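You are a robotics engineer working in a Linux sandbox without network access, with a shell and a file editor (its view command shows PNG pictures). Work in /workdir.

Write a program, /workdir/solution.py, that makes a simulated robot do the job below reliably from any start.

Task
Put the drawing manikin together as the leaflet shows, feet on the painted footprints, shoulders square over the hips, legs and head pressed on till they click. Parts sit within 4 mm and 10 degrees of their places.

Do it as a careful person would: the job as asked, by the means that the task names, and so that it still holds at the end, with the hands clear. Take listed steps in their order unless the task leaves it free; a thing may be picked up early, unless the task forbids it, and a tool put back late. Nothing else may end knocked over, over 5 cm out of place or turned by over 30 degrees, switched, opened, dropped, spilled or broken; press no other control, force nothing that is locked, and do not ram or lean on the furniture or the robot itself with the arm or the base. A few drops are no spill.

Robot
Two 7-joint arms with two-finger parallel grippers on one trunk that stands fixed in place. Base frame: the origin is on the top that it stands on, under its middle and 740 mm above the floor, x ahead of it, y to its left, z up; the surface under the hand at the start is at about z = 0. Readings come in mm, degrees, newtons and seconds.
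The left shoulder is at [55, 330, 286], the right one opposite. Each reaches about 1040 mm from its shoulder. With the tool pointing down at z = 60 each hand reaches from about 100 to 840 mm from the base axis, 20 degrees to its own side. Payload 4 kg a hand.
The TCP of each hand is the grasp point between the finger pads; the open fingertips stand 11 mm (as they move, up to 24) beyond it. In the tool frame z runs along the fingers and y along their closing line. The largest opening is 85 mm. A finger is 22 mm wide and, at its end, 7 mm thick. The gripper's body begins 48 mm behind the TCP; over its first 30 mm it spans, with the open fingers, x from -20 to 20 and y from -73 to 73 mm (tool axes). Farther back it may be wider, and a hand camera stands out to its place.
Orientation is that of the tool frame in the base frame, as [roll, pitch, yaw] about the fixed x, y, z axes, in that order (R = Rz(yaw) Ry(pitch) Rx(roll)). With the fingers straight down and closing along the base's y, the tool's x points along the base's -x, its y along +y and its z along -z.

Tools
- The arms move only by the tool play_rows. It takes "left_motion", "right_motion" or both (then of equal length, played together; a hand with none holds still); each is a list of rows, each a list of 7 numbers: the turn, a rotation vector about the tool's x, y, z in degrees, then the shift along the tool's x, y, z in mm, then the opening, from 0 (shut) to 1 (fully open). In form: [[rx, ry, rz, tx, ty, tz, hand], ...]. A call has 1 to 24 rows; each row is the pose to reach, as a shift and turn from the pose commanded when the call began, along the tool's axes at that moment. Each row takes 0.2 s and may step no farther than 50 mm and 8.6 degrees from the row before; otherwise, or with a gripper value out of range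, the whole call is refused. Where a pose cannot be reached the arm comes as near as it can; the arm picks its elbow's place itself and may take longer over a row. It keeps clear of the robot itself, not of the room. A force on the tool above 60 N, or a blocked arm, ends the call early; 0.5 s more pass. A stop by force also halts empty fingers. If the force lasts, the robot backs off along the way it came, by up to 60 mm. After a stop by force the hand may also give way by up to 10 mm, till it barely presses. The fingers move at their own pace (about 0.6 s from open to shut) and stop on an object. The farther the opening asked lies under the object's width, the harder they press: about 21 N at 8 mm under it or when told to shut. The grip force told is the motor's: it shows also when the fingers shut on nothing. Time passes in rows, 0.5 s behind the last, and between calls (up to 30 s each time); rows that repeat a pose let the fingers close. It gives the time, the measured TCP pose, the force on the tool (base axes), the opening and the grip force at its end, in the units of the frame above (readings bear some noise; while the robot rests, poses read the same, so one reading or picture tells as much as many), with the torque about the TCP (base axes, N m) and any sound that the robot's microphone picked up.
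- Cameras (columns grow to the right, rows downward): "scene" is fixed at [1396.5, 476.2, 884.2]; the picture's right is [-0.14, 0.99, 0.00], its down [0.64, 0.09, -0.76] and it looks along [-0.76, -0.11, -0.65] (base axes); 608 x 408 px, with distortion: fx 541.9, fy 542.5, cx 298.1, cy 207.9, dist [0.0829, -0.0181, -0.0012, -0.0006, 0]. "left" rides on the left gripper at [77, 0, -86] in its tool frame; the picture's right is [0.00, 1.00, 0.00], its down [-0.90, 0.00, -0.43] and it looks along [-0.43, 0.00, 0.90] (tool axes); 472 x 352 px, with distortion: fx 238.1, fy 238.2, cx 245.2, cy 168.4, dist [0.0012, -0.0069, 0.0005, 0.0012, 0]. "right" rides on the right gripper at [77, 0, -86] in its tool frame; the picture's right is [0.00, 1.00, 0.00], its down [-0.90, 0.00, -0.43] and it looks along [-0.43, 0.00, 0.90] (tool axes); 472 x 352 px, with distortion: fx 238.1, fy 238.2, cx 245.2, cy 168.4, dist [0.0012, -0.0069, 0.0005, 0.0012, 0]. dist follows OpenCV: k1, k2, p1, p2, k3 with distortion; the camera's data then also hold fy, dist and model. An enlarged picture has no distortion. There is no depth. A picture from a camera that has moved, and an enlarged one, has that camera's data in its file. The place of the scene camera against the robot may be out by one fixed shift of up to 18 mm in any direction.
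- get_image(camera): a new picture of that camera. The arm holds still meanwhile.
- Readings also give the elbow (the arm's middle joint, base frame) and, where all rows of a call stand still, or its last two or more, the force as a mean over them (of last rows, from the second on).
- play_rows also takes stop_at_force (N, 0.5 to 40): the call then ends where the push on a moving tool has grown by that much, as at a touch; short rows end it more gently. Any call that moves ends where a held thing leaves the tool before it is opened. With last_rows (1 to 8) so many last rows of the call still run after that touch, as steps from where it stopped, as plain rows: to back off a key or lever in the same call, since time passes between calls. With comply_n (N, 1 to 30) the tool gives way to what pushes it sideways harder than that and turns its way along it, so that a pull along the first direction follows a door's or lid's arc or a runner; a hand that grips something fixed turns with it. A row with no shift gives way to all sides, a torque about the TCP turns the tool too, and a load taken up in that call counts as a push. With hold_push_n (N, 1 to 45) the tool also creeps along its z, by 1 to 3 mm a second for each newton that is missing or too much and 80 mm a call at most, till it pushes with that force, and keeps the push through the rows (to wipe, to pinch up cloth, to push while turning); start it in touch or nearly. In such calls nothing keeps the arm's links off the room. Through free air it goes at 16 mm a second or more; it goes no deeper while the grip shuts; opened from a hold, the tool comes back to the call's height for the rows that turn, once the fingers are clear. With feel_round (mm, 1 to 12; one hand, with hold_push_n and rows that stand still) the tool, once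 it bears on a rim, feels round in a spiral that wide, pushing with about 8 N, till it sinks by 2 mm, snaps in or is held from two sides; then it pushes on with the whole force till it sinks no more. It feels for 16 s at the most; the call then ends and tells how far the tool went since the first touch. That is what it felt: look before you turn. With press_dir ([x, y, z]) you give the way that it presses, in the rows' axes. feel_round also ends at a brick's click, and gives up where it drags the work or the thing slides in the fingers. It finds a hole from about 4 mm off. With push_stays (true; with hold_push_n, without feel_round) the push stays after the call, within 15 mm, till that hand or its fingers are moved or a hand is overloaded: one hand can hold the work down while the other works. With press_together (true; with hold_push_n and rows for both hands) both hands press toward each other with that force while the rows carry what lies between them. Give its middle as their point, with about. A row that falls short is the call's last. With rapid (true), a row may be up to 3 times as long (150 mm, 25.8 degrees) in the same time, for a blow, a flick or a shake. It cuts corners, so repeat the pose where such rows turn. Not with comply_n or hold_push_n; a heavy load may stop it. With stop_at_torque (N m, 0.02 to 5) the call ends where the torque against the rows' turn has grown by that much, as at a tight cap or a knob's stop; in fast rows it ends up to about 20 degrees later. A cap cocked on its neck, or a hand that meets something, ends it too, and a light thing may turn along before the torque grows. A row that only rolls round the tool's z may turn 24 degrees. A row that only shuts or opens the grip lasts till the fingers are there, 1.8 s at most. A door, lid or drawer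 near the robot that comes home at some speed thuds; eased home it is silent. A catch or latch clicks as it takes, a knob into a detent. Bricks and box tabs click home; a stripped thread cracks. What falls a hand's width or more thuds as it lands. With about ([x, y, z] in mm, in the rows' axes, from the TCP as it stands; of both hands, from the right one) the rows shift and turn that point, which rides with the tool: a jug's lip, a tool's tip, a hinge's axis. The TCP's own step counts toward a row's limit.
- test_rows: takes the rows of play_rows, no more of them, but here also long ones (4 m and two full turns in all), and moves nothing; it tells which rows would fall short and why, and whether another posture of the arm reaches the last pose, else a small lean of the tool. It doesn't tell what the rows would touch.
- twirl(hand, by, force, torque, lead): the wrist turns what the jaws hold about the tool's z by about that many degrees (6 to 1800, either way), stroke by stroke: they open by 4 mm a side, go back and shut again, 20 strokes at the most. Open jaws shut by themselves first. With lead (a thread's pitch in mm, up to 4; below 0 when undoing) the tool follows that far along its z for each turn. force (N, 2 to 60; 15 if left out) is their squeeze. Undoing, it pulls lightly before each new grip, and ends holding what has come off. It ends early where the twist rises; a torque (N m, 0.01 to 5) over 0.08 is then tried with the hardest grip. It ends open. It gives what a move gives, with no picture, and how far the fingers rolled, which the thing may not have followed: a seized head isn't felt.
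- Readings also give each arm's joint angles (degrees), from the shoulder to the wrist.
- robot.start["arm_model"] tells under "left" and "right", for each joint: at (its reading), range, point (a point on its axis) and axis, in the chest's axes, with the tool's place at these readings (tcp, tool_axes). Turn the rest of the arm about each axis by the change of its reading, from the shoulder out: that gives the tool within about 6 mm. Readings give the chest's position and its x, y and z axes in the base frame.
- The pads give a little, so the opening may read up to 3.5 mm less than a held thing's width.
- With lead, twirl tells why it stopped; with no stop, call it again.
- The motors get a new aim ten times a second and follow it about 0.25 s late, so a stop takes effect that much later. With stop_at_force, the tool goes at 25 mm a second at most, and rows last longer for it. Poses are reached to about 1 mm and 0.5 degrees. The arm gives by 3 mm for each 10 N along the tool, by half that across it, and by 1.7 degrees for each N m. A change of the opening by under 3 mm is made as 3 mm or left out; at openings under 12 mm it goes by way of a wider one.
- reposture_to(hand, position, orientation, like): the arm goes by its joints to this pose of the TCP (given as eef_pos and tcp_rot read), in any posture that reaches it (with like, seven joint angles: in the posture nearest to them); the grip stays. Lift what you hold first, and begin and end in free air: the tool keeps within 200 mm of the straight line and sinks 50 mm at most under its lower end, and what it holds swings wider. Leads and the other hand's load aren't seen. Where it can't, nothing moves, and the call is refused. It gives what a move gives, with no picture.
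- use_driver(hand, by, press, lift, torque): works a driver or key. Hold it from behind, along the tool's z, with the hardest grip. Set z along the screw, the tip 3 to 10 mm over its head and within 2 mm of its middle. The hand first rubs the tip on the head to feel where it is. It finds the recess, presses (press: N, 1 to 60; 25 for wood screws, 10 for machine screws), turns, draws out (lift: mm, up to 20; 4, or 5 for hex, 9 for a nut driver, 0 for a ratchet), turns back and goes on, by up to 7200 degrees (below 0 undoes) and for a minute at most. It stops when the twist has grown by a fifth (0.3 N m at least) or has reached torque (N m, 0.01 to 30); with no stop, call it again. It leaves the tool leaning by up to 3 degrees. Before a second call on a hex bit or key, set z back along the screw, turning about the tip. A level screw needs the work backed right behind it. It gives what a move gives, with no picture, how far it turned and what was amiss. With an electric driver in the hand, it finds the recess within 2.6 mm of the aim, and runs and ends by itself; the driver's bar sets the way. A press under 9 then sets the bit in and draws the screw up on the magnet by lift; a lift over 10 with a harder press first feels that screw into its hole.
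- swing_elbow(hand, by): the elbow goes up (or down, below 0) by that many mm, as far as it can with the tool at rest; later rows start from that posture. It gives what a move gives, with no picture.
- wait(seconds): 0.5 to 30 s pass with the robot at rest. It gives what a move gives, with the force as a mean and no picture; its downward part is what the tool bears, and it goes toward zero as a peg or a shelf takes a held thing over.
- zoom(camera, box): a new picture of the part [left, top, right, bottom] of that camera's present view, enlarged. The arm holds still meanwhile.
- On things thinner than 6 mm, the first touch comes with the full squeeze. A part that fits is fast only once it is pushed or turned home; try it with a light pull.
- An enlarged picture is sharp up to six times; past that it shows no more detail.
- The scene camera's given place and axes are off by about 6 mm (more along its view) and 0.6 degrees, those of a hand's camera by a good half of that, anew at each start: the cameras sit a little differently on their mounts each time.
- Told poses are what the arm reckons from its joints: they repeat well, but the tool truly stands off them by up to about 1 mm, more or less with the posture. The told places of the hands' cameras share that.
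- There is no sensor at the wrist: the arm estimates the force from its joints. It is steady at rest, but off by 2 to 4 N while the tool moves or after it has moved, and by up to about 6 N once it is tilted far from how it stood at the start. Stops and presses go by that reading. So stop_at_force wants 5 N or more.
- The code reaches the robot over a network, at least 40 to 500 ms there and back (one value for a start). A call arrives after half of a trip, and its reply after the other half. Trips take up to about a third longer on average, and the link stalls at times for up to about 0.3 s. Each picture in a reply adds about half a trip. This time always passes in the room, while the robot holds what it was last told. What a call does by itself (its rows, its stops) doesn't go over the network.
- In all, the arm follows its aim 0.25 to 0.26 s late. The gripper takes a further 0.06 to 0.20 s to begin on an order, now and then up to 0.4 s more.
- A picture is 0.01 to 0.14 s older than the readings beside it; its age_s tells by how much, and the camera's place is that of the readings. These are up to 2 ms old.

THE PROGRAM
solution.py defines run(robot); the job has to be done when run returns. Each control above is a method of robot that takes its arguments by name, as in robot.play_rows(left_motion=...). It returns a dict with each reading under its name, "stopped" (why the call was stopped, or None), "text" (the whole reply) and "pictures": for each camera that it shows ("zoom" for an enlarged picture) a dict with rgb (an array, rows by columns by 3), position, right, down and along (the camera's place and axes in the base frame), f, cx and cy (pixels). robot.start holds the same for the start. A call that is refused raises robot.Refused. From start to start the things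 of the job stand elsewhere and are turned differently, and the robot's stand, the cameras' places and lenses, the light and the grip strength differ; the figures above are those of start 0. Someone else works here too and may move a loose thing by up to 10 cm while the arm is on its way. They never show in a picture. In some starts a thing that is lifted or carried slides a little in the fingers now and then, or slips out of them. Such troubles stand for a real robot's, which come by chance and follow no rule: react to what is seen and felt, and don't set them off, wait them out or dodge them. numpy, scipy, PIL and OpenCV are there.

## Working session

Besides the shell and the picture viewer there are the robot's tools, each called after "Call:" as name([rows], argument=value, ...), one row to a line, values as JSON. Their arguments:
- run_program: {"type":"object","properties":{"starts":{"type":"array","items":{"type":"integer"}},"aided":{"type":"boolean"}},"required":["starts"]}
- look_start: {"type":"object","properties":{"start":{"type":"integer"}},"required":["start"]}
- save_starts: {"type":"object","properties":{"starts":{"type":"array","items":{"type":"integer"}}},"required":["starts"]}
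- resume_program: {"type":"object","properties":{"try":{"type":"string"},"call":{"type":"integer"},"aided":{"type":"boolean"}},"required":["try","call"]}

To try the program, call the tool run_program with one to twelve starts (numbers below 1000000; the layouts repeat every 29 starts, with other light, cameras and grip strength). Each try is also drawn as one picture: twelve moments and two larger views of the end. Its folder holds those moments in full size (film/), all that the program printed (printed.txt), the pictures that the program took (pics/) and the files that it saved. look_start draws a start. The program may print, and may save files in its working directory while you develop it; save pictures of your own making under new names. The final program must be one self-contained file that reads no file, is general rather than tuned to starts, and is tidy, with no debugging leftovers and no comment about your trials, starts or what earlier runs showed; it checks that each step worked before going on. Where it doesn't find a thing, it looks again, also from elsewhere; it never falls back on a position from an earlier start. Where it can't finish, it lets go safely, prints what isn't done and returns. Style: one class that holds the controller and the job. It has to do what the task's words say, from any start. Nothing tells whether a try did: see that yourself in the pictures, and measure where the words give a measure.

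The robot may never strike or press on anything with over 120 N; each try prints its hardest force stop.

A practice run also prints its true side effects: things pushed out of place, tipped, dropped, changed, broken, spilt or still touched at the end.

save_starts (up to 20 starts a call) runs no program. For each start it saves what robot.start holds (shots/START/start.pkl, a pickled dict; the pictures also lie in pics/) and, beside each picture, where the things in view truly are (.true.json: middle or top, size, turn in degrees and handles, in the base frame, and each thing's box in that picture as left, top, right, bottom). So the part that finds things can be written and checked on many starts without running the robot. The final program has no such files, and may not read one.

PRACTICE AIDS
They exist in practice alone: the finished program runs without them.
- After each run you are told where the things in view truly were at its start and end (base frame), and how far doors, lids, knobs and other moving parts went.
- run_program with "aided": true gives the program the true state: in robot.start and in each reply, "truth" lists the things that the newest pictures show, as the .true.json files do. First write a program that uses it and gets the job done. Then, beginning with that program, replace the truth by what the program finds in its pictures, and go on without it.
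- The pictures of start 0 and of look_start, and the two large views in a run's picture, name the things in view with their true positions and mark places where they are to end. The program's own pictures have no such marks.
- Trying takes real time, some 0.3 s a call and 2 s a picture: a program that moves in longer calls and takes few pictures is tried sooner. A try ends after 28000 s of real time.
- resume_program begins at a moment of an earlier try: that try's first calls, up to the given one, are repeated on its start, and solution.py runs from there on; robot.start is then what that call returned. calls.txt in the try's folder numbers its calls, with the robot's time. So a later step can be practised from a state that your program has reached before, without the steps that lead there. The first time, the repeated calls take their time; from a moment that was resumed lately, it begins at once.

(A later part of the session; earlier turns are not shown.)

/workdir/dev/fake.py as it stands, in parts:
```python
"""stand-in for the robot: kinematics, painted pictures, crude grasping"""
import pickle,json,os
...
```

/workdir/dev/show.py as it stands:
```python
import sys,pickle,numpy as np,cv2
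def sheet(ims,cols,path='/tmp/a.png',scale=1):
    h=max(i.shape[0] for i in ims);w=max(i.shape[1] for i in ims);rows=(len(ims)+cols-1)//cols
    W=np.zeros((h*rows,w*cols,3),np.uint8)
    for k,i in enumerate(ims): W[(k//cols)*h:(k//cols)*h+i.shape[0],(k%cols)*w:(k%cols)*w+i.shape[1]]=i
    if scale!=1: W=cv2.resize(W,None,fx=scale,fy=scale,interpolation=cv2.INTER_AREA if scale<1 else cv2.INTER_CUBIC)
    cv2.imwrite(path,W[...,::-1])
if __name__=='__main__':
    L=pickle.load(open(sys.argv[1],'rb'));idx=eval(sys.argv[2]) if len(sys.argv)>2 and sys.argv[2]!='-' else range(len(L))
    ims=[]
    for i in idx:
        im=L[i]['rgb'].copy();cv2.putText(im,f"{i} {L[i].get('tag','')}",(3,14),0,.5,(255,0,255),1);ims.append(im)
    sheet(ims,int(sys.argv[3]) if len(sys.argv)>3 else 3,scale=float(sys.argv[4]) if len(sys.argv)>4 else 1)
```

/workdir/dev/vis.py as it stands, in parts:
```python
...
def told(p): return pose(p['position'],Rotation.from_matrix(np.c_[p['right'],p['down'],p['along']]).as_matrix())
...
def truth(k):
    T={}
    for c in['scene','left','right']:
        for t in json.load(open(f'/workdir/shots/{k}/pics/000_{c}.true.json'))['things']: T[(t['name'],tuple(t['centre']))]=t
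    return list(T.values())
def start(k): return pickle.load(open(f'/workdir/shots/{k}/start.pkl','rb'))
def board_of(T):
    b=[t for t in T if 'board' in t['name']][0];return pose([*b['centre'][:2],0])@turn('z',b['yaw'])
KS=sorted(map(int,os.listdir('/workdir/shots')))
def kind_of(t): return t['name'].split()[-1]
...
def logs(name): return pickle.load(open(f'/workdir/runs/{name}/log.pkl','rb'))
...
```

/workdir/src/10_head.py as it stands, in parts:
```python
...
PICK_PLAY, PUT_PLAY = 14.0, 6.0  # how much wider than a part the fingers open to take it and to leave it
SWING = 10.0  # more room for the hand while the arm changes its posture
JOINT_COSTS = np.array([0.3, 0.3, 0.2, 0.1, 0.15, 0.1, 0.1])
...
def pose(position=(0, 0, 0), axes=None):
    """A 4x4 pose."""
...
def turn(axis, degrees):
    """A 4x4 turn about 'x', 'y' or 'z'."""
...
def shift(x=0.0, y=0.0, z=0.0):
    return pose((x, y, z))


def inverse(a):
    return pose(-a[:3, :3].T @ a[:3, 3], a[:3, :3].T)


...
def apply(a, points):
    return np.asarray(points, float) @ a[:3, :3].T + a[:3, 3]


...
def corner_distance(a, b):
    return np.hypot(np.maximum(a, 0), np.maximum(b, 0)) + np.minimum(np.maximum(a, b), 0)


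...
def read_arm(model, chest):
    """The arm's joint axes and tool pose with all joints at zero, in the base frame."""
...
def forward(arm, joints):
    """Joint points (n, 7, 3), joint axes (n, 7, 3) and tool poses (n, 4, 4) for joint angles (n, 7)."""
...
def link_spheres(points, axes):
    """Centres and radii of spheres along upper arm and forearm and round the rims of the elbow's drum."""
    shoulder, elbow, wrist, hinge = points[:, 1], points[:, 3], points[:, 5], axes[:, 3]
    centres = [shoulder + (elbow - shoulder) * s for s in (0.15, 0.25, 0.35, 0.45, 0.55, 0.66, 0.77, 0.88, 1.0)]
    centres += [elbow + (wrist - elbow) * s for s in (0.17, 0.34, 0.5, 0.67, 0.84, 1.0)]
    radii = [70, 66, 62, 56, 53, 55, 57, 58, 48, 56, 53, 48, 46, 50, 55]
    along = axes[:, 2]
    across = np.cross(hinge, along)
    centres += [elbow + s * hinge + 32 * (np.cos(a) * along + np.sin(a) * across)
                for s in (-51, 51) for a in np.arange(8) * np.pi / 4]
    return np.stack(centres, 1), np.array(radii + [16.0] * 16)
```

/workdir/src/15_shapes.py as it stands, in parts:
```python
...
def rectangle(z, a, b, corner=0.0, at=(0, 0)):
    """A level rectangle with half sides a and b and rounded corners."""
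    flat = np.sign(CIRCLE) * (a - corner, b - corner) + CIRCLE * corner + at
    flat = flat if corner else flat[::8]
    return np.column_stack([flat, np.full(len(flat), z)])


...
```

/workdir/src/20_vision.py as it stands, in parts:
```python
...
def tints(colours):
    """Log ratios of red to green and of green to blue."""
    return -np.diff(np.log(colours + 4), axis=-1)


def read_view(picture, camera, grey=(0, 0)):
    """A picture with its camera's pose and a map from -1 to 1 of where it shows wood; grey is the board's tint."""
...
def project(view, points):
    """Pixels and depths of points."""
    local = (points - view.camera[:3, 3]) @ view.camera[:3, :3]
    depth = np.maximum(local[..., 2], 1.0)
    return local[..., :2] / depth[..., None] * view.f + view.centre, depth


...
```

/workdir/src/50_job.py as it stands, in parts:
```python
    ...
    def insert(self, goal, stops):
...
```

```bash
cd /workdir; cat > /tmp/c.py <<'E'
import sys;sys.path.insert(0,'/workdir/dev')
from vis import *
import re,glob
def sph(k,qs,h):
    S=start(k);chest=pose(S['chest position'],np.array(S['chest axes']).T);arm=read_arm(S['arm_model'][h],chest);B=board_of(truth(k))
    p,a,t=forward(arm,np.array(qs,float));c,r=link_spheres(p,a);return apply(inverse(B),c),r,apply(inverse(B),p[:,3])
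free=[];tags=[]
for k in KS:
    B=board_of(truth(k));h='left' if B[1,3]>0 else 'right';q=start(k)[h+'_joint angles'];c,r,e=sph(k,[q],h);free.append(c[0]);tags.append(('start',k,np.round(q).astype(int).tolist(),e[0].round().tolist()))
for f in glob.glob('runs/01*/printed.txt')+glob.glob('runs/009*/printed.txt'):
    k=int(f.split('start')[1].split('/')[0]);B=board_of(truth(k));h='left' if B[1,3]>0 else 'right'
    for l in open(f):
        m=re.search(r'(play|repo) (\w) .* q \[([^\]]*)\]',l)
        if m and m[2]==h[0] and 'leant' not in l:
            q=[float(x) for x in m[3].split()];c,r,e=sph(k,[q],h);free.append(c[0]);tags.append((f[5:16],q,e[0].round().tolist()))
free=np.array(free)
blk=np.vstack([sph(5,[[130,-20,121,102,18,69,-104],[129,-20,119,104,17,68,-104]],'right')[0],sph(6,([-69,-16,-41,105,-15,84,-93],[-69,-15,-43,108,-14,79,-80],[-39,-22,-86,132,76,26,29],[-43,-25,-84,130,73,18,32]),'right')[0]])
def gap(c,y,z): return (corner_distance(y-c[...,1],z-c[...,2])-r).min(-1)
for y in(290,280,270,260):
    for z in(737,730,722):
        g=gap(free,y,z);print(y,z,'blocked',gap(blk,y,z).round(),'free min',np.sort(g)[:6].round())
g=gap(free,290,737)
for i in np.argsort(g)[:12]: print(round(g[i]),tags[i])
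E
python3 /tmp/c.py; grep -A22 "===== arm" runs/012_start18/printed.txt | cut -c1-190 | grep -vE "repo|^--" | head -60
```

```text
290 737 blocked [ 8.  7. -4. -7. -1.  6.] free min [-14. -14.  -7.  -3.   2.   6.]
290 730 blocked [ 1.  1. -6. -9. -8. -1.] free min [-21. -21. -14. -10.  -5.  -1.]
290 722 blocked [ -6.  -7.  -9. -12. -16.  -9.] free min [-29. -29. -22. -18. -13.  -9.]
280 737 blocked [  5.   2.  -8. -10.  -1.   6.] free min [-14. -14.  -7.  -3.   2.   2.]
280 730 blocked [ -1.  -2. -15. -17.  -8.  -1.] free min [-21. -21. -14. -10.  -5.  -2.]
280 722 blocked [ -9.  -9. -17. -19. -16.  -9.] free min [-29. -29. -22. -18. -13.  -9.]
270 737 blocked [ -1.  -2.  -8. -10.  -1.   6.] free min [-14. -14.  -7.  -5.  -3.  -3.]
270 730 blocked [ -7.  -9. -15. -17.  -8.  -1.] free min [-21. -21. -14. -10. -10.  -9.]
270 722 blocked [-10. -14. -23. -25. -16.  -9.] free min [-29. -29. -22. -18. -13. -13.]
260 737 blocked [ -2.  -3.  -8. -10.  -1.   6.] free min [-14. -14.  -8.  -7.  -5.  -5.]
260 730 blocked [ -9.  -9. -15. -17.  -8.  -1.] free min [-21. -21. -15. -14. -11. -11.]
260 722 blocked [-17. -17. -23. -25. -16.  -9.] free min [-29. -29. -22. -19. -19. -19.]
-14 ('start', 3, [41, -26, 81, 89, -155, -94, 41], [-276.0, 454.0, 668.0])
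-14 ('start', 1000, [38, -25, 80, 90, -155, -94, 42], [284.0, 453.0, 669.0])
-7 ('start', 1, [38, -26, 79, 91, -154, -93, 42], [185.0, 457.0, 667.0])
-3 ('start', 4, [38, -24, 87, 101, -156, -81, 44], [183.0, 441.0, 674.0])
2 ('start', 2, [82, -25, 76, 101, 25, 86, 170], [-159.0, 411.0, 668.0])
6 ('012_start18', [120.0, -27.0, 103.0, 108.0, 29.0, 67.0, 109.0], [92.0, 314.0, 664.0])
6 ('012_start18', [120.0, -27.0, 104.0, 108.0, 29.0, 67.0, 108.0], [92.0, 314.0, 664.0])
9 ('012_start18', [72.0, -25.0, 40.0, 117.0, 16.0, 83.0, -104.0], [189.0, 431.0, 669.0])
10 ('011_start0/', [-81.0, -15.0, -81.0, 130.0, 12.0, 32.0, 124.0], [-373.0, 219.0, 691.0])
11 ('012_start0/', [-53.0, -26.0, -64.0, 130.0, -26.0, 65.0, 98.0], [-463.0, 260.0, 662.0])
11 ('011_start0/', [-53.0, -26.0, -64.0, 130.0, -26.0, 65.0, 98.0], [-463.0, 260.0, 662.0])
12 ('011_start0/', [-82.0, -15.0, -81.0, 130.0, 12.0, 32.0, 124.0], [-372.0, 217.0, 691.0])
===== arm cost 36 width 18.8 tool [20.5 -0.  14.3] [ 0.  0. -1.] 1.8
 224.2 play r 2  [ 429.4 -347.   310.5] q [118 -35  85  97  35  88 100] F [ 0.2  2.1 -2.3] w 33.3 0.1 
 227.8 play r 2  [ 216.7 -270.4  234. ] q [101 -35  49 134  24  72  69] F [1.1 0.4 0. ] w 33.3 0.0 
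 230.2 play r 2  [ 216.5 -270.4  233.1] q [101 -35  49 134  24  71  70] F [0.5 0.9 0.7] w 33.3 0.1 
 232.6 play r 2  [ 216.8 -270.5  234. ] q [101 -35  49 134  24  72  69] F [1.2 1.  0.1] w 33.3 0.1 
 235.0 play r 2  [ 216.6 -270.4  233. ] q [101 -35  49 134  24  71  70] F [ 0.6 -0.2  0.7] w 33.3 0.1 
 238.6 play r 2  [ 280.4 -206.9  232.6] q [129 -35  70 124  32  71  61] F [0.  0.1 1.5] w 33.3 0.1 
       fit confirm 51 ['arm'] [-1.5  0.  -0.1] [0.  0.5 1.4] 0.92
 240.4 play r 3  [ 248.3 -238.5  218.1] q [121 -38  62 132  32  70  61] F [2.  1.9 1. ] w 33.3 0.1 
       fit confirm 52 ['arm'] [-1.1  1.5  0.8] [ 1.7  1.5 -0.4] 0.86
 244.6 play r 15 {'stop_at_force': 9} [ 245.  -236.1  149.4] q [129 -40  79 140  41  56  57] F [1.1 0.5 2.3] w 33.3 0.0 
 245.9 play r 1  [ 245.4 -236.1  149.6] q [129 -40  79 140  41  56  57] F [2.2 0.5 1.6] w 18.8 28.4 
 247.6 play r 5  [ 245.2 -235.9  184. ] q [125 -40  70 136  35  64  59] F [ 1.1  1.  -1.2] w 18.8 29.0 
 250.2 play r 9  [ 433.1 -417.   325.3] q [115 -50  71  93  47 103  96] F [-0.9  2.4  0. ] w 18.8 28.4 
       fit measure_hold 53 ['arm'] [-0.6 -0.1  0. ] [0.2 0.4 1.2] 0.46
       fit measure_support 54 ['chest'] [-0.6 -0.6 -0.8] [ 0.  -0.   0.4] 0.84
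 252.4 play r 3  [ 465.7 -382.9  309.5] q [123 -50  76  91  49 100  95] F [-0.1 -0.4  1.6] w 18.8 29.2 
       fit measure_hold 55 ['arm'] [-0.  -0.1  0.1] [ 0.5 -0.1  0.3] 0.57
===== arm cost 69 width 18.8 tool [20.5  0.   5.3] [ 0. -0. -1.] 1.0
 272.3 play r 2  [ 456.  -375.1  327.6] q [122 -48  74  90  47 101  95] F [0.5 0.8 0.2] w 33.3 0.1 
 285.2 play r 5  [ 153.9 -208.1  224.2] q [-29 -35 -46 135 -23  71 131] F [2.2 0.  1.5] w 33.3 0.0 
       fit confirm 57 ['arm'] [-0.7 -0.4  0.2] [-0.2  0.2  0.6] 0.72
 287.0 play r 3  [ 184.7 -174.8  209.4] q [-39 -29 -62 132 -25  64 126] F [ 1.6 -0.6  0.2] w 33.3 0.1 
       fit confirm 58 ['arm'] [-0.5  0.   0.5] [-0.   0.3 -1.1] 0.65
 291.2 play r 15 {'stop_at_force': 9} [ 188.5 -178.9  140.5] q [-57 -27 -84 140 -33  47 131] F [0.9 1.1 1.8] w 33.3 0.1 
 292.4 play r 1  [ 188.4 -178.8  140.6] q [-57 -26 -84 140 -33  47 131] F [0.3 1.5 1.8] w 18.8 28.8 
 294.1 play r 5  [ 188.  -179.   174.7] q [-47 -27 -72 136 -28  55 128] F [ 1.   1.3 -2. ] w 18.8 29.1 
 298.1 play r 5  [ 187.5 -178.4  310.1] q [-32 -31 -47 117 -20  84 126] F [ 0.4  0.2 -0.5] w 18.8 28.6 
 303.3 play r 2  [ 360.8 -343.8  316. ] q [-106  -12  -87  104  -12   77  155] F [1.4 1.7 0.9] w 18.8 28.7 
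       fit measure_hold 59 ['arm'] [-0.2 -0.2  0.2] [ 0.1  1.5 -0.7] 0.81
       fit measure_support 60 ['chest'] [ 0.3 -0.   0. ] [-0.  -0.1 -0.4] 0.84
 305.5 play r 3  [ 391.9 -310.2  300.8] q [-113  -18  -96  102  -18   76  155] F [-0.2  0.7  0.2] w 18.8 28.7 
       fit measure_hold 61 ['arm'] [ 0. -0.  0.] [ 0.1  0.4 -0. ] 0.62
       fit measure_support 61 ['chest'] [-0.4 -0.2 -0.5] [ 0.  -0.1  0.4] 0.84
 308.2 play r 7 {'stop_at_force': 8} [ 401.3 -320.1  279.4] q [-118  -20  -98  104  -20   72  158] F [1.3 1.4 2.5] w 18.8 28.9 
 310.5 play r 8 {'stop_at_force': 7} [ 400.8 -319.2  264.9] q [-120  -21 -100  106  -21   70  160] F [1.4 0.8 2.1] w 18.8 28.9 
short -0.1495422283318817
```

```bash
cd /workdir; cat > /tmp/c2.py <<'E'
import sys;sys.path.insert(0,'/workdir/dev')
from vis import *
ims=[]
for name,idx in(('012_start0',[47,48]),('012_start18',range(50,62))):
    L=logs(name)
    for n in idx:
        p=L[n];im=(255*(p['rgb']/255)**.7).astype(np.uint8);cv2.putText(im,f"{name[4:]} {n} {p['tag']}",(3,14),0,.5,(255,0,255),1);ims.append(im)
sheet(ims,4,scale=.85)
E
python3 /tmp/c2.py
```

```text
(no output)
```

View /tmp/a.png

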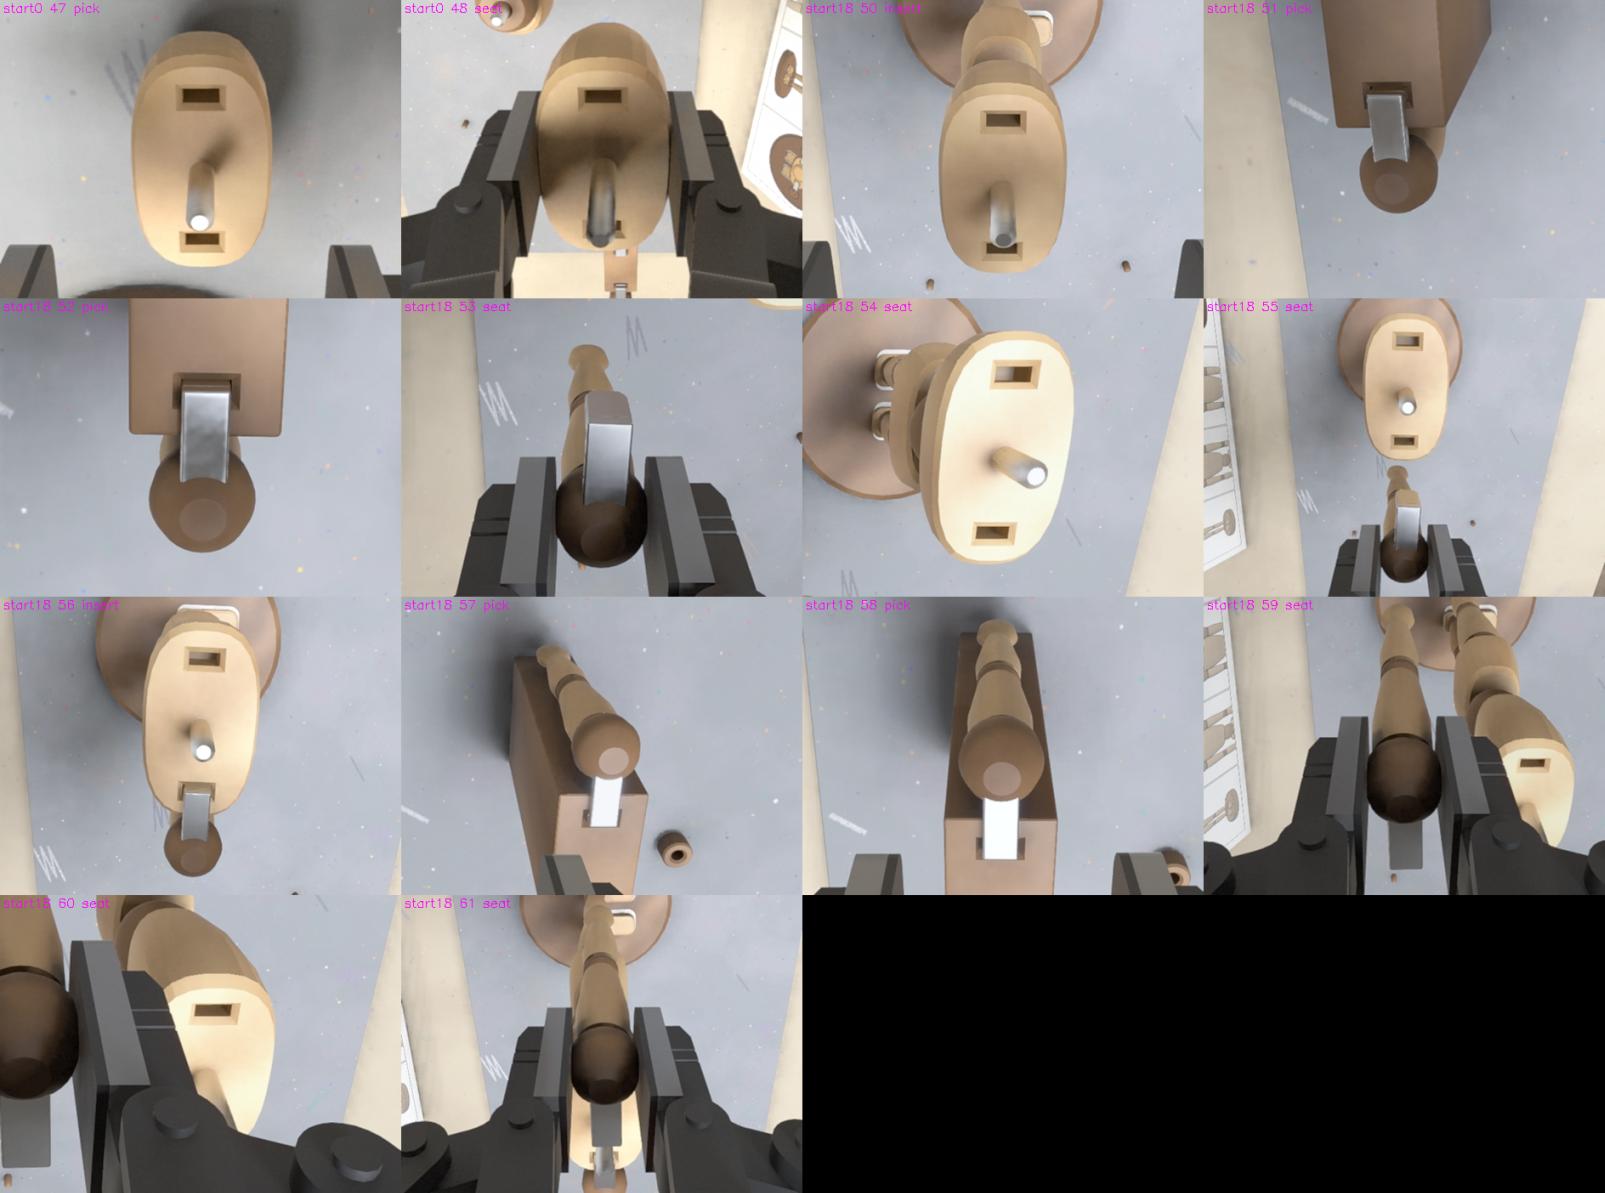

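```bash
cd /workdir; cat >> /tmp/c.py <<'E'
print()
def groups(c,y=290,z=737):
    g=corner_distance(y-c[:,1],z-c[:,2])-r
    return dict(upper=g[:8].min().round(),centre=g[8].round(),fore=g[9:15].round().tolist(),minus=g[15:23].min().round(),plus=g[23:].min().round(),wall=(524-c[:,1]-r).min().round())
for c in blk: print('B',{k:(float(v) if np.ndim(v)==0 else v) for k,v in groups(c).items()})
for i in np.argsort(g)[:9]: print('F',{k:(float(v) if np.ndim(v)==0 else v) for k,v in groups(free[i]).items()},tags[i][:3])
print(start(5)['arm_model']['right']['range'])
for k in (3,1000,1,4): print(k,[start(k)[h+'_contact_force'] for h in HANDS],start(k)['chest position'])
E
python3 /tmp/c.py | tail -21; grep -E "repo" runs/012_start18/printed.txt | cut -c1-110
```

```text
B {'upper': 45.0, 'centre': 8.0, 'fore': [38.0, 85.0, 133.0, 181.0, 224.0, 263.0], 'minus': 23.0, 'plus': 13.0, 'wall': 177.0}
B {'upper': 44.0, 'centre': 7.0, 'fore': [37.0, 85.0, 133.0, 182.0, 226.0, 266.0], 'minus': 23.0, 'plus': 10.0, 'wall': 175.0}
B {'upper': 50.0, 'centre': 24.0, 'fore': [30.0, 47.0, 66.0, 82.0, 93.0, 102.0], 'minus': -4.0, 'plus': 90.0, 'wall': 178.0}
B {'upper': 47.0, 'centre': 21.0, 'fore': [30.0, 50.0, 71.0, 90.0, 104.0, 115.0], 'minus': -7.0, 'plus': 85.0, 'wall': 177.0}
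B {'upper': 52.0, 'centre': 16.0, 'fore': [43.0, 91.0, 142.0, 195.0, 242.0, 285.0], 'minus': -1.0, 'plus': 37.0, 'wall': 162.0}
B {'upper': 60.0, 'centre': 25.0, 'fore': [52.0, 100.0, 150.0, 201.0, 246.0, 289.0], 'minus': 6.0, 'plus': 49.0, 'wall': 169.0}
F {'upper': 57.0, 'centre': 21.0, 'fore': [8.0, 6.0, 7.0, 4.0, -5.0, -14.0], 'minus': 2.0, 'plus': 45.0, 'wall': -5.0} ('start', 3, [41, -26, 81, 89, -155, -94, 41])
F {'upper': 56.0, 'centre': 20.0, 'fore': [8.0, 6.0, 7.0, 4.0, -5.0, -14.0], 'minus': 45.0, 'plus': 2.0, 'wall': -5.0} ('start', 1000, [38, -25, 80, 90, -155, -94, 42])
F {'upper': 58.0, 'centre': 22.0, 'fore': [11.0, 10.0, 11.0, 10.0, 2.0, -7.0], 'minus': 48.0, 'plus': 4.0, 'wall': -9.0} ('start', 1, [38, -26, 79, 91, -154, -93, 42])
F {'upper': 52.0, 'centre': 15.0, 'fore': [15.0, 26.0, 38.0, 48.0, 52.0, 55.0], 'minus': 38.0, 'plus': -3.0, 'wall': 8.0} ('start', 4, [38, -24, 87, 101, -156, -81, 44])
F {'upper': 56.0, 'centre': 21.0, 'fore': [16.0, 22.0, 31.0, 52.0, 80.0, 110.0], 'minus': 2.0, 'plus': 45.0, 'wall': 44.0} ('start', 2, [82, -25, 76, 101, 25, 86, 170])
F {'upper': 61.0, 'centre': 25.0, 'fore': [40.0, 80.0, 127.0, 176.0, 221.0, 263.0], 'minus': 51.0, 'plus': 6.0, 'wall': 143.0} ('012_start18', [120.0, -27.0, 103.0, 108.0, 29.0, 67.0, 109.0], [92.0, 314.0, 664.0])
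F {'upper': 61.0, 'centre': 25.0, 'fore': [40.0, 80.0, 127.0, 176.0, 221.0, 262.0], 'minus': 51.0, 'plus': 6.0, 'wall': 143.0} ('012_start18', [120.0, -27.0, 104.0, 108.0, 29.0, 67.0, 108.0], [92.0, 314.0, 664.0])
F {'upper': 56.0, 'centre': 20.0, 'fore': [18.0, 28.0, 40.0, 68.0, 105.0, 144.0], 'minus': 37.0, 'plus': 9.0, 'wall': 40.0} ('012_start18', [72.0, -25.0, 40.0, 117.0, 16.0, 83.0, -104.0], [189.0, 431.0, 669.0])
F {'upper': 56.0, 'centre': 37.0, 'fore': [67.0, 110.0, 152.0, 194.0, 230.0, 263.0], 'minus': 85.0, 'plus': 10.0, 'wall': 181.0} ('011_start0/', [-81.0, -15.0, -81.0, 130.0, 12.0, 32.0, 124.0], [-373.0, 219.0, 691.0])
[[-175.0, 175.0], [-126.0, 126.0], [-175.0, 175.0], [2.0, 145.0], [-175.0, 175.0], [-117.0, 117.0], [-175.0, 175.0]]
3 [[0.0, 0.0, 0.0], [0.0, 0.0, 0.0]] [0.1, 0.1, 285.8]
1000 [[0.0, 0.0, 0.0], [0.0, 0.0, 0.0]] [-0.0, -0.0, 285.9]
1 [[0.0, 0.0, 0.0], [0.0, 0.0, 0.0]] [0.0, -0.2, 285.7]
4 [[0.0, 0.0, 0.0], [0.0, 0.0, 0.0]] [0.1, -0.1, 285.8]
  73.1 repo r 0  [ 183.6 -347.8  383.8] q [ -51  -29  -17  110   -8   98 -113] F [1.6 0.5 1.1] w 36.7 0.1 
  77.4 repo r 0  [ 179.  -259.8  306.4] q [  26  -24   -2  124   -1   80 -109] F [ 1.3 -0.5  1.9] w 36.7 0.0 
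  80.3 repo r 0  [ 258.1 -309.1  322.8] q [  72  -25   40  117   16   83 -104] F [-1.   1.   1.6] w 36.7 0.1 
  86.6 repo r 0  [ 690.2 -435.5  214.3] q [158 -53 150  46  24  86 -98] F [-0.7  0.3  0.3] w 36.7 0.0 
 129.1 repo r 0  [ 531.6 -624.4  250.4] q [125 -41 138  67  27  82  68] F [-0.3  2.4  0. ] w 45.6 0.0 
 205.8 repo r 0  [ 397.5 -380.3  309.9] q [107 -35  79 102  34  87 103] F [ 1.6  1.  -1.4] w 33.6 29.1 
 226.7 repo r 0  [ 216.4 -270.7  232.9] q [101 -35  49 134  24  71  70] F [2.9 0.6 0.5] w 33.3 0.1 
 229.1 repo r 0  [ 216.7 -270.4  234. ] q [101 -35  49 134  24  72  69] F [1.2 0.1 0. ] w 33.3 0.1 
 231.5 repo r 0  [ 216.5 -270.4  233.1] q [101 -35  49 134  24  71  70] F [0.8 0.7 0.7] w 33.3 0.0 
 233.9 repo r 0  [ 216.8 -270.5  234. ] q [101 -35  49 134  24  72  69] F [1.2 0.9 0.3] w 33.3 0.1 
 237.5 repo r 0  [ 280.4 -206.7  233.8] q [129 -36  70 124  32  72  61] F [-0.3  0.3  0.7] w 33.3 0.1 
 274.6 repo r 0  [ 369.6 -444.4  305.2] q [ 91 -32  78 105  32  84 105] F [3.2 0.7 0. ] w 33.3 0.0 
 278.9 repo r 0  [ 156.9 -231.3  306. ] q [ 46 -24   0 124   0  80 115] F [2.8 0.6 1.4] w 33.3 0.1 
 283.5 repo r 0  [ 199.6 -337.7  318.7] q [-38 -26 -17 121  -7  84 134] F [0.9 2.7 0.7] w 33.3 0.0 
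 302.2 repo r 0  [ 360.6 -342.8  316.4] q [-105  -13  -86  104  -13   78  157] F [0.2 2.  0.1] w 18.8 28.8 
 355.4 repo r 0  [237.1 -83.1 190.2] q [ -85  -14 -126  120  -14   52   56] F [2.3 0.7 2. ] w 41.7 0.1 
```

```bash
cd /workdir; cat > /tmp/c2.py <<'E'
import sys;sys.path.insert(0,'/workdir/dev')
from vis import *
B=board_of(truth(18));ims=[]
for n in range(8):
    p=L9[n];im=(255*(p['rgb']/255)**.6).astype(np.uint8);im=cv2.resize(im,None,fx=1,fy=1)
    v=read_view(p,told(p))
    for (y,z,c) in((290,737,(255,0,0)),(524,737,(0,255,0))):
        P=apply(B,[(x,y,z) for x in range(-700,701,50)]);u,d=project(v,P)
        for a,dd,x in zip(u,d,range(-700,701,50)):
            if dd>30 and np.abs(a).max()<2000:
                cv2.circle(im,tuple(a.astype(int)),1,c,-1)
                if x%200==0: cv2.putText(im,str(x),tuple(a.astype(int)),0,.3,c,1)
    cv2.putText(im,f"{n}",(3,14),0,.5,(255,0,255),1);ims.append(im)
sheet(ims,3)
E
python3 /tmp/c2.py; head -c 600 runs/006_start6/calls.txt; ls runs/012_start5 runs/012_start5/film
```

```text
1 2.5 s play_rows
2 7.2 s reposture_to
3 7.3 s zoom
4 9.4 s play_rows
5 9.5 s zoom
6 12.4 s play_rows
7 12.5 s zoom
8 14.8 s play_rows
9 14.9 s zoom
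10 15.8 s play_rows
11 15.9 s zoom
12 16.8 s play_rows
13 16.9 s zoom
14 21.5 s play_rows
15 21.6 s zoom
16 23.5 s play_rows
17 23.6 s zoom
18 23.8 s zoom
19 26.1 s play_rows
20 26.2 s zoom
21 26.4 s zoom
22 28.4 s play_rows
23 28.5 s zoom
24 30.0 s play_rows
25 31.7 s play_rows
26 33.2 s play_rows
27 33.4 s zoom
28 34.2 s play_rows
29 34.3 s zoom
30 36.8 s play_rows
runs/012_start5:
calls.txt
film
film.png
log.pkl
pics
printed.txt
solution.py

runs/012_start5/film:
00_0s.png
01_17s.png
02_28s.png
03_41s.png
04_52s.png
05_65s.png
06_90s.png
07_104s.png
08_116s.png
09_132s.png
10_149s.png
11_163s.png
```

View /tmp/a.png

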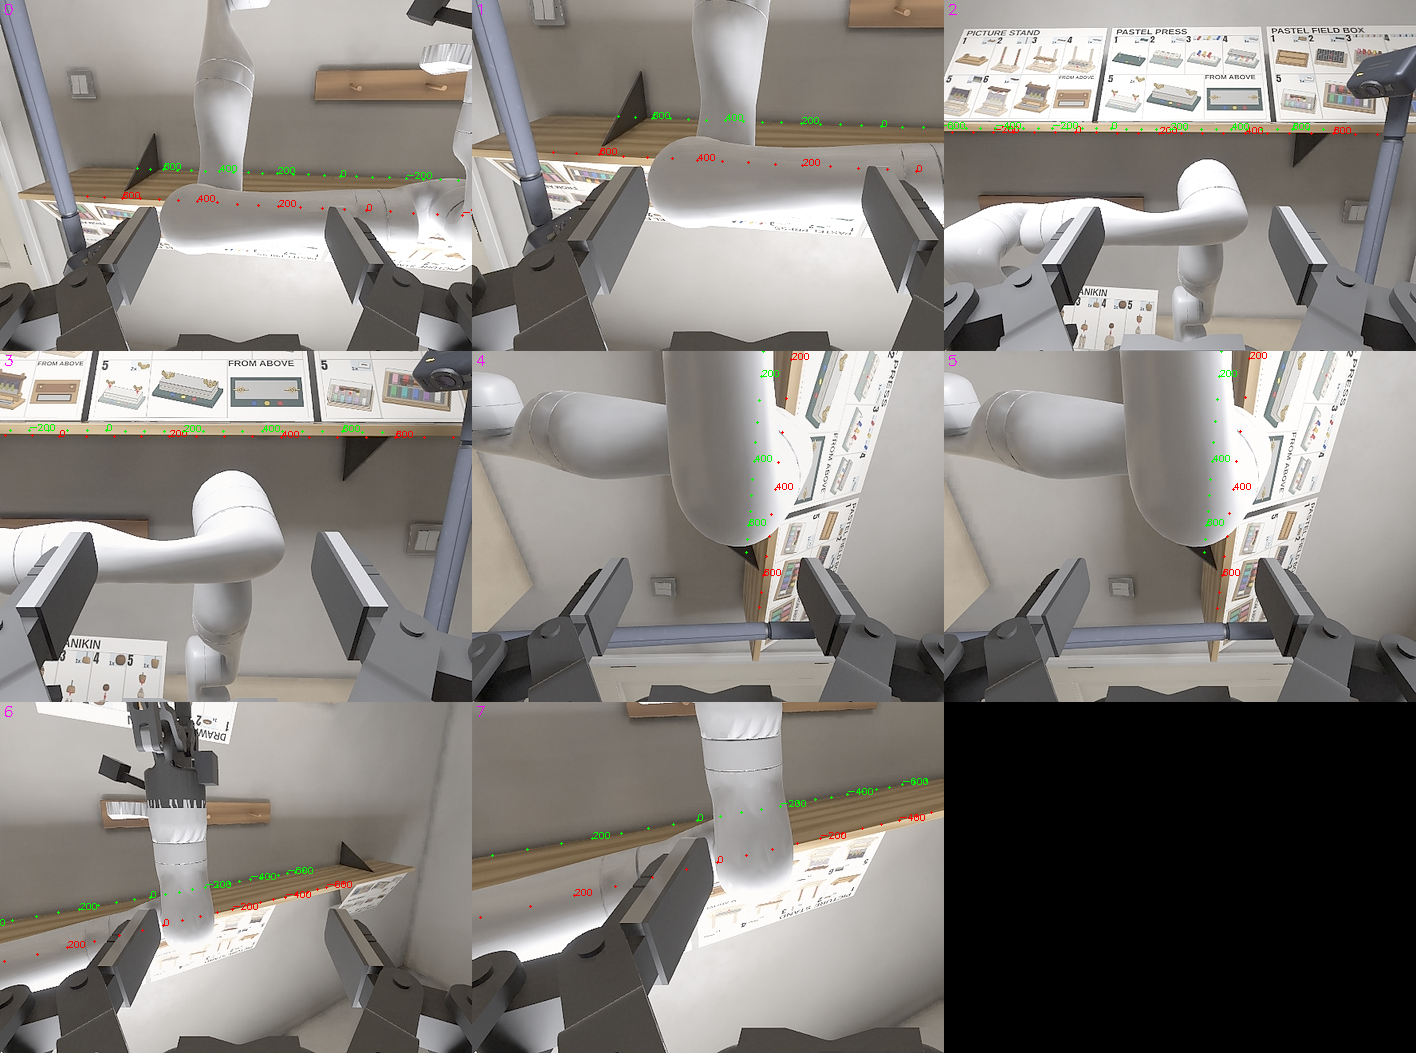

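```bash
cd /workdir
python3 - <<'E'
s=open('src/10_head.py').read()
s=s.replace("""                for s in (-51, 51) for a in np.arange(8) * np.pi / 4]
    return np.stack(centres, 1), np.array(radii + [16.0] * 16)""","""                for s in (-51, 51) for a in np.arange(8) * np.pi / 4]
    centres += [elbow + s * hinge for s in (-24, 24)]
    return np.stack(centres, 1), np.array(radii + [16] * 16 + [49] * 2) + LINK_MARGIN""")
s=s.replace("SWING = 10.0 ","LINK_MARGIN = 8.0\nSWING = 10.0 ")
s=s.replace("radii = [70, 66, 62, 56, 53, 55, 57, 58, 48, 56, 53, 48, 46, 50, 55]","radii = [70, 66, 62, 56, 53, 55, 57, 58, 49, 56, 53, 48, 46, 48, 50]")
open('src/10_head.py','w').write(s)
E
python3 /tmp/c.py | head -1
cat > /tmp/b.py <<'E'
import sys;sys.path.insert(0,'/workdir/dev')
from vis import *
p=start(0)['pictures']['scene'];print({k:v for k,v in p.items() if k!='rgb'});print(list(start(0)))
def scene(k):
    p=dict(start(k)['pictures']['scene']);K=np.array([[p['f'],0,p['cx']],[0,p['fy'],p['cy']],[0,0,1]]);K2=K.copy();K2[1,1]=p['f']
    p['rgb']=cv2.undistort(p['rgb'],K,np.array(p['dist']),None,K2);return p
ims=[]
for k in [0,1,2,3,4,5,19,10,13,61,66,70]:
    p=scene(k);v=read_view(p,told(p));im=p['rgb'].copy();T=truth(k);B=board_of(T)
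    for t in T:
        if kind_of(t)=='leaflet':
            P=pose([*t['centre'][:2],0])@turn('z',t['yaw'])@shift(0,-96.5,0)@turn('x',-26)
            cv2.polylines(im,[project(v,apply(P,[(-210,0,0),(210,0,0),(210,0,297),(-210,0,297)]))[0].astype(np.int32)],True,(255,0,0))
    cv2.polylines(im,[project(v,apply(B,rectangle(10,380,150)))[0].astype(np.int32)],True,(0,0,255))
    cv2.polylines(im,[project(v,apply(B,[(-900,-250,0),(900,-250,0),(900,524,0),(-900,524,0)]))[0].astype(np.int32)],True,(0,255,0))
    cv2.putText(im,str(k),(3,14),0,.5,(255,0,255),1);ims.append(im)
sheet(ims,3,scale=.85)
E
python3 /tmp/b.py
```

```text
290 737 blocked [ -2.  -3. -12. -15.  -9.  -2.] free min [-17. -17. -11. -10.  -6.  -2.]
{'position': array([1396.5,  476.2,  884.2]), 'right': array([-0.14,  0.99,  0.  ]), 'down': array([ 0.64,  0.09, -0.76]), 'along': array([-0.76, -0.11, -0.65]), 'f': 541.9, 'cx': 298.1, 'cy': 207.9, 'fy': 542.5, 'dist': array([ 0.08, -0.02, -0.  , -0.  ,  0.  ]), 'model': 'radial', 'age_s': 0.106}
['stopped', 'text', 'clock', 'left_eef_pos', 'left_tcp_rot', 'left_contact_force', 'left_ft_torque', 'left_grip_width', 'left_gripper_force', 'left_joint angles', 'left_elbow', 'right_eef_pos', 'right_tcp_rot', 'right_contact_force', 'right_ft_torque', 'right_grip_width', 'right_gripper_force', 'right_joint angles', 'right_elbow', 'chest position', 'chest axes', 'pictures', 'arm_model']
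```

View /tmp/a.png

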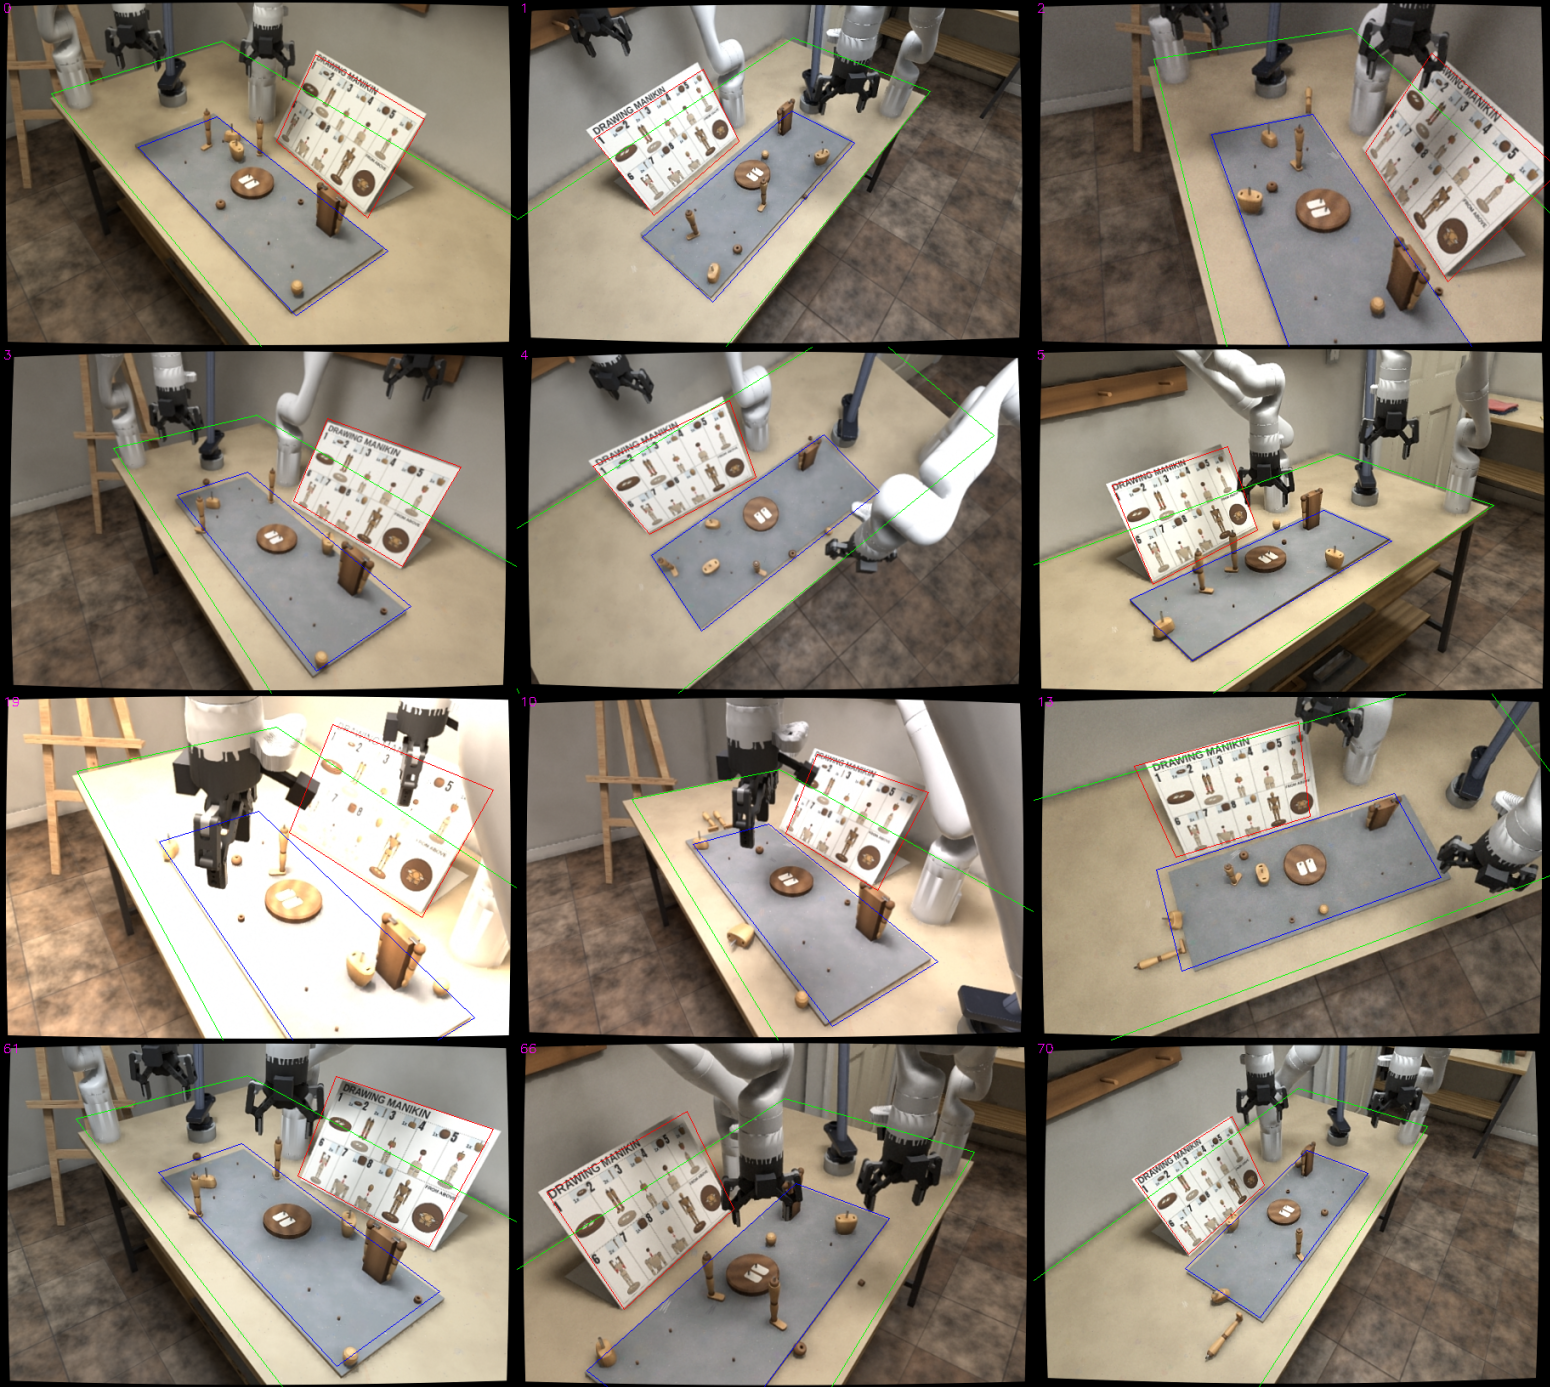

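```bash
cd /workdir; cat > /tmp/b.py <<'E'
import sys;sys.path.insert(0,'/workdir/dev')
from vis import *
ims=[]
for name in('012_start0','012_start5','012_start22'):
    L=logs(name);W=[(n,p) for n,p in enumerate(L) if p['f']<260 and p['tag']=='survey']
    for n,p in W[:3]:
        g=p['grey'] if p['grey'] is not None else L[n+1]['grey'];v=read_view(p,None,g)
        im=p['rgb'].copy();cv2.putText(im,f"{name[4:]} {n}",(3,14),0,.5,(255,0,255),1);ims.append(im)
    for n,p in W[:3]:
        g=p['grey'] if p['grey'] is not None else L[n+1]['grey'];t=tints(cv2.GaussianBlur(p['rgb'].astype(np.float32),(0,0),.8))-g
        ims.append(np.clip(np.dstack([t[...,0]*700,t[...,1]*550,(t[...,1]-1.2*t[...,0])*1000+100]),0,255).astype(np.uint8))
sheet(ims[:12],3,scale=1)
E
python3 /tmp/b.py
```

```text
(no output)
```

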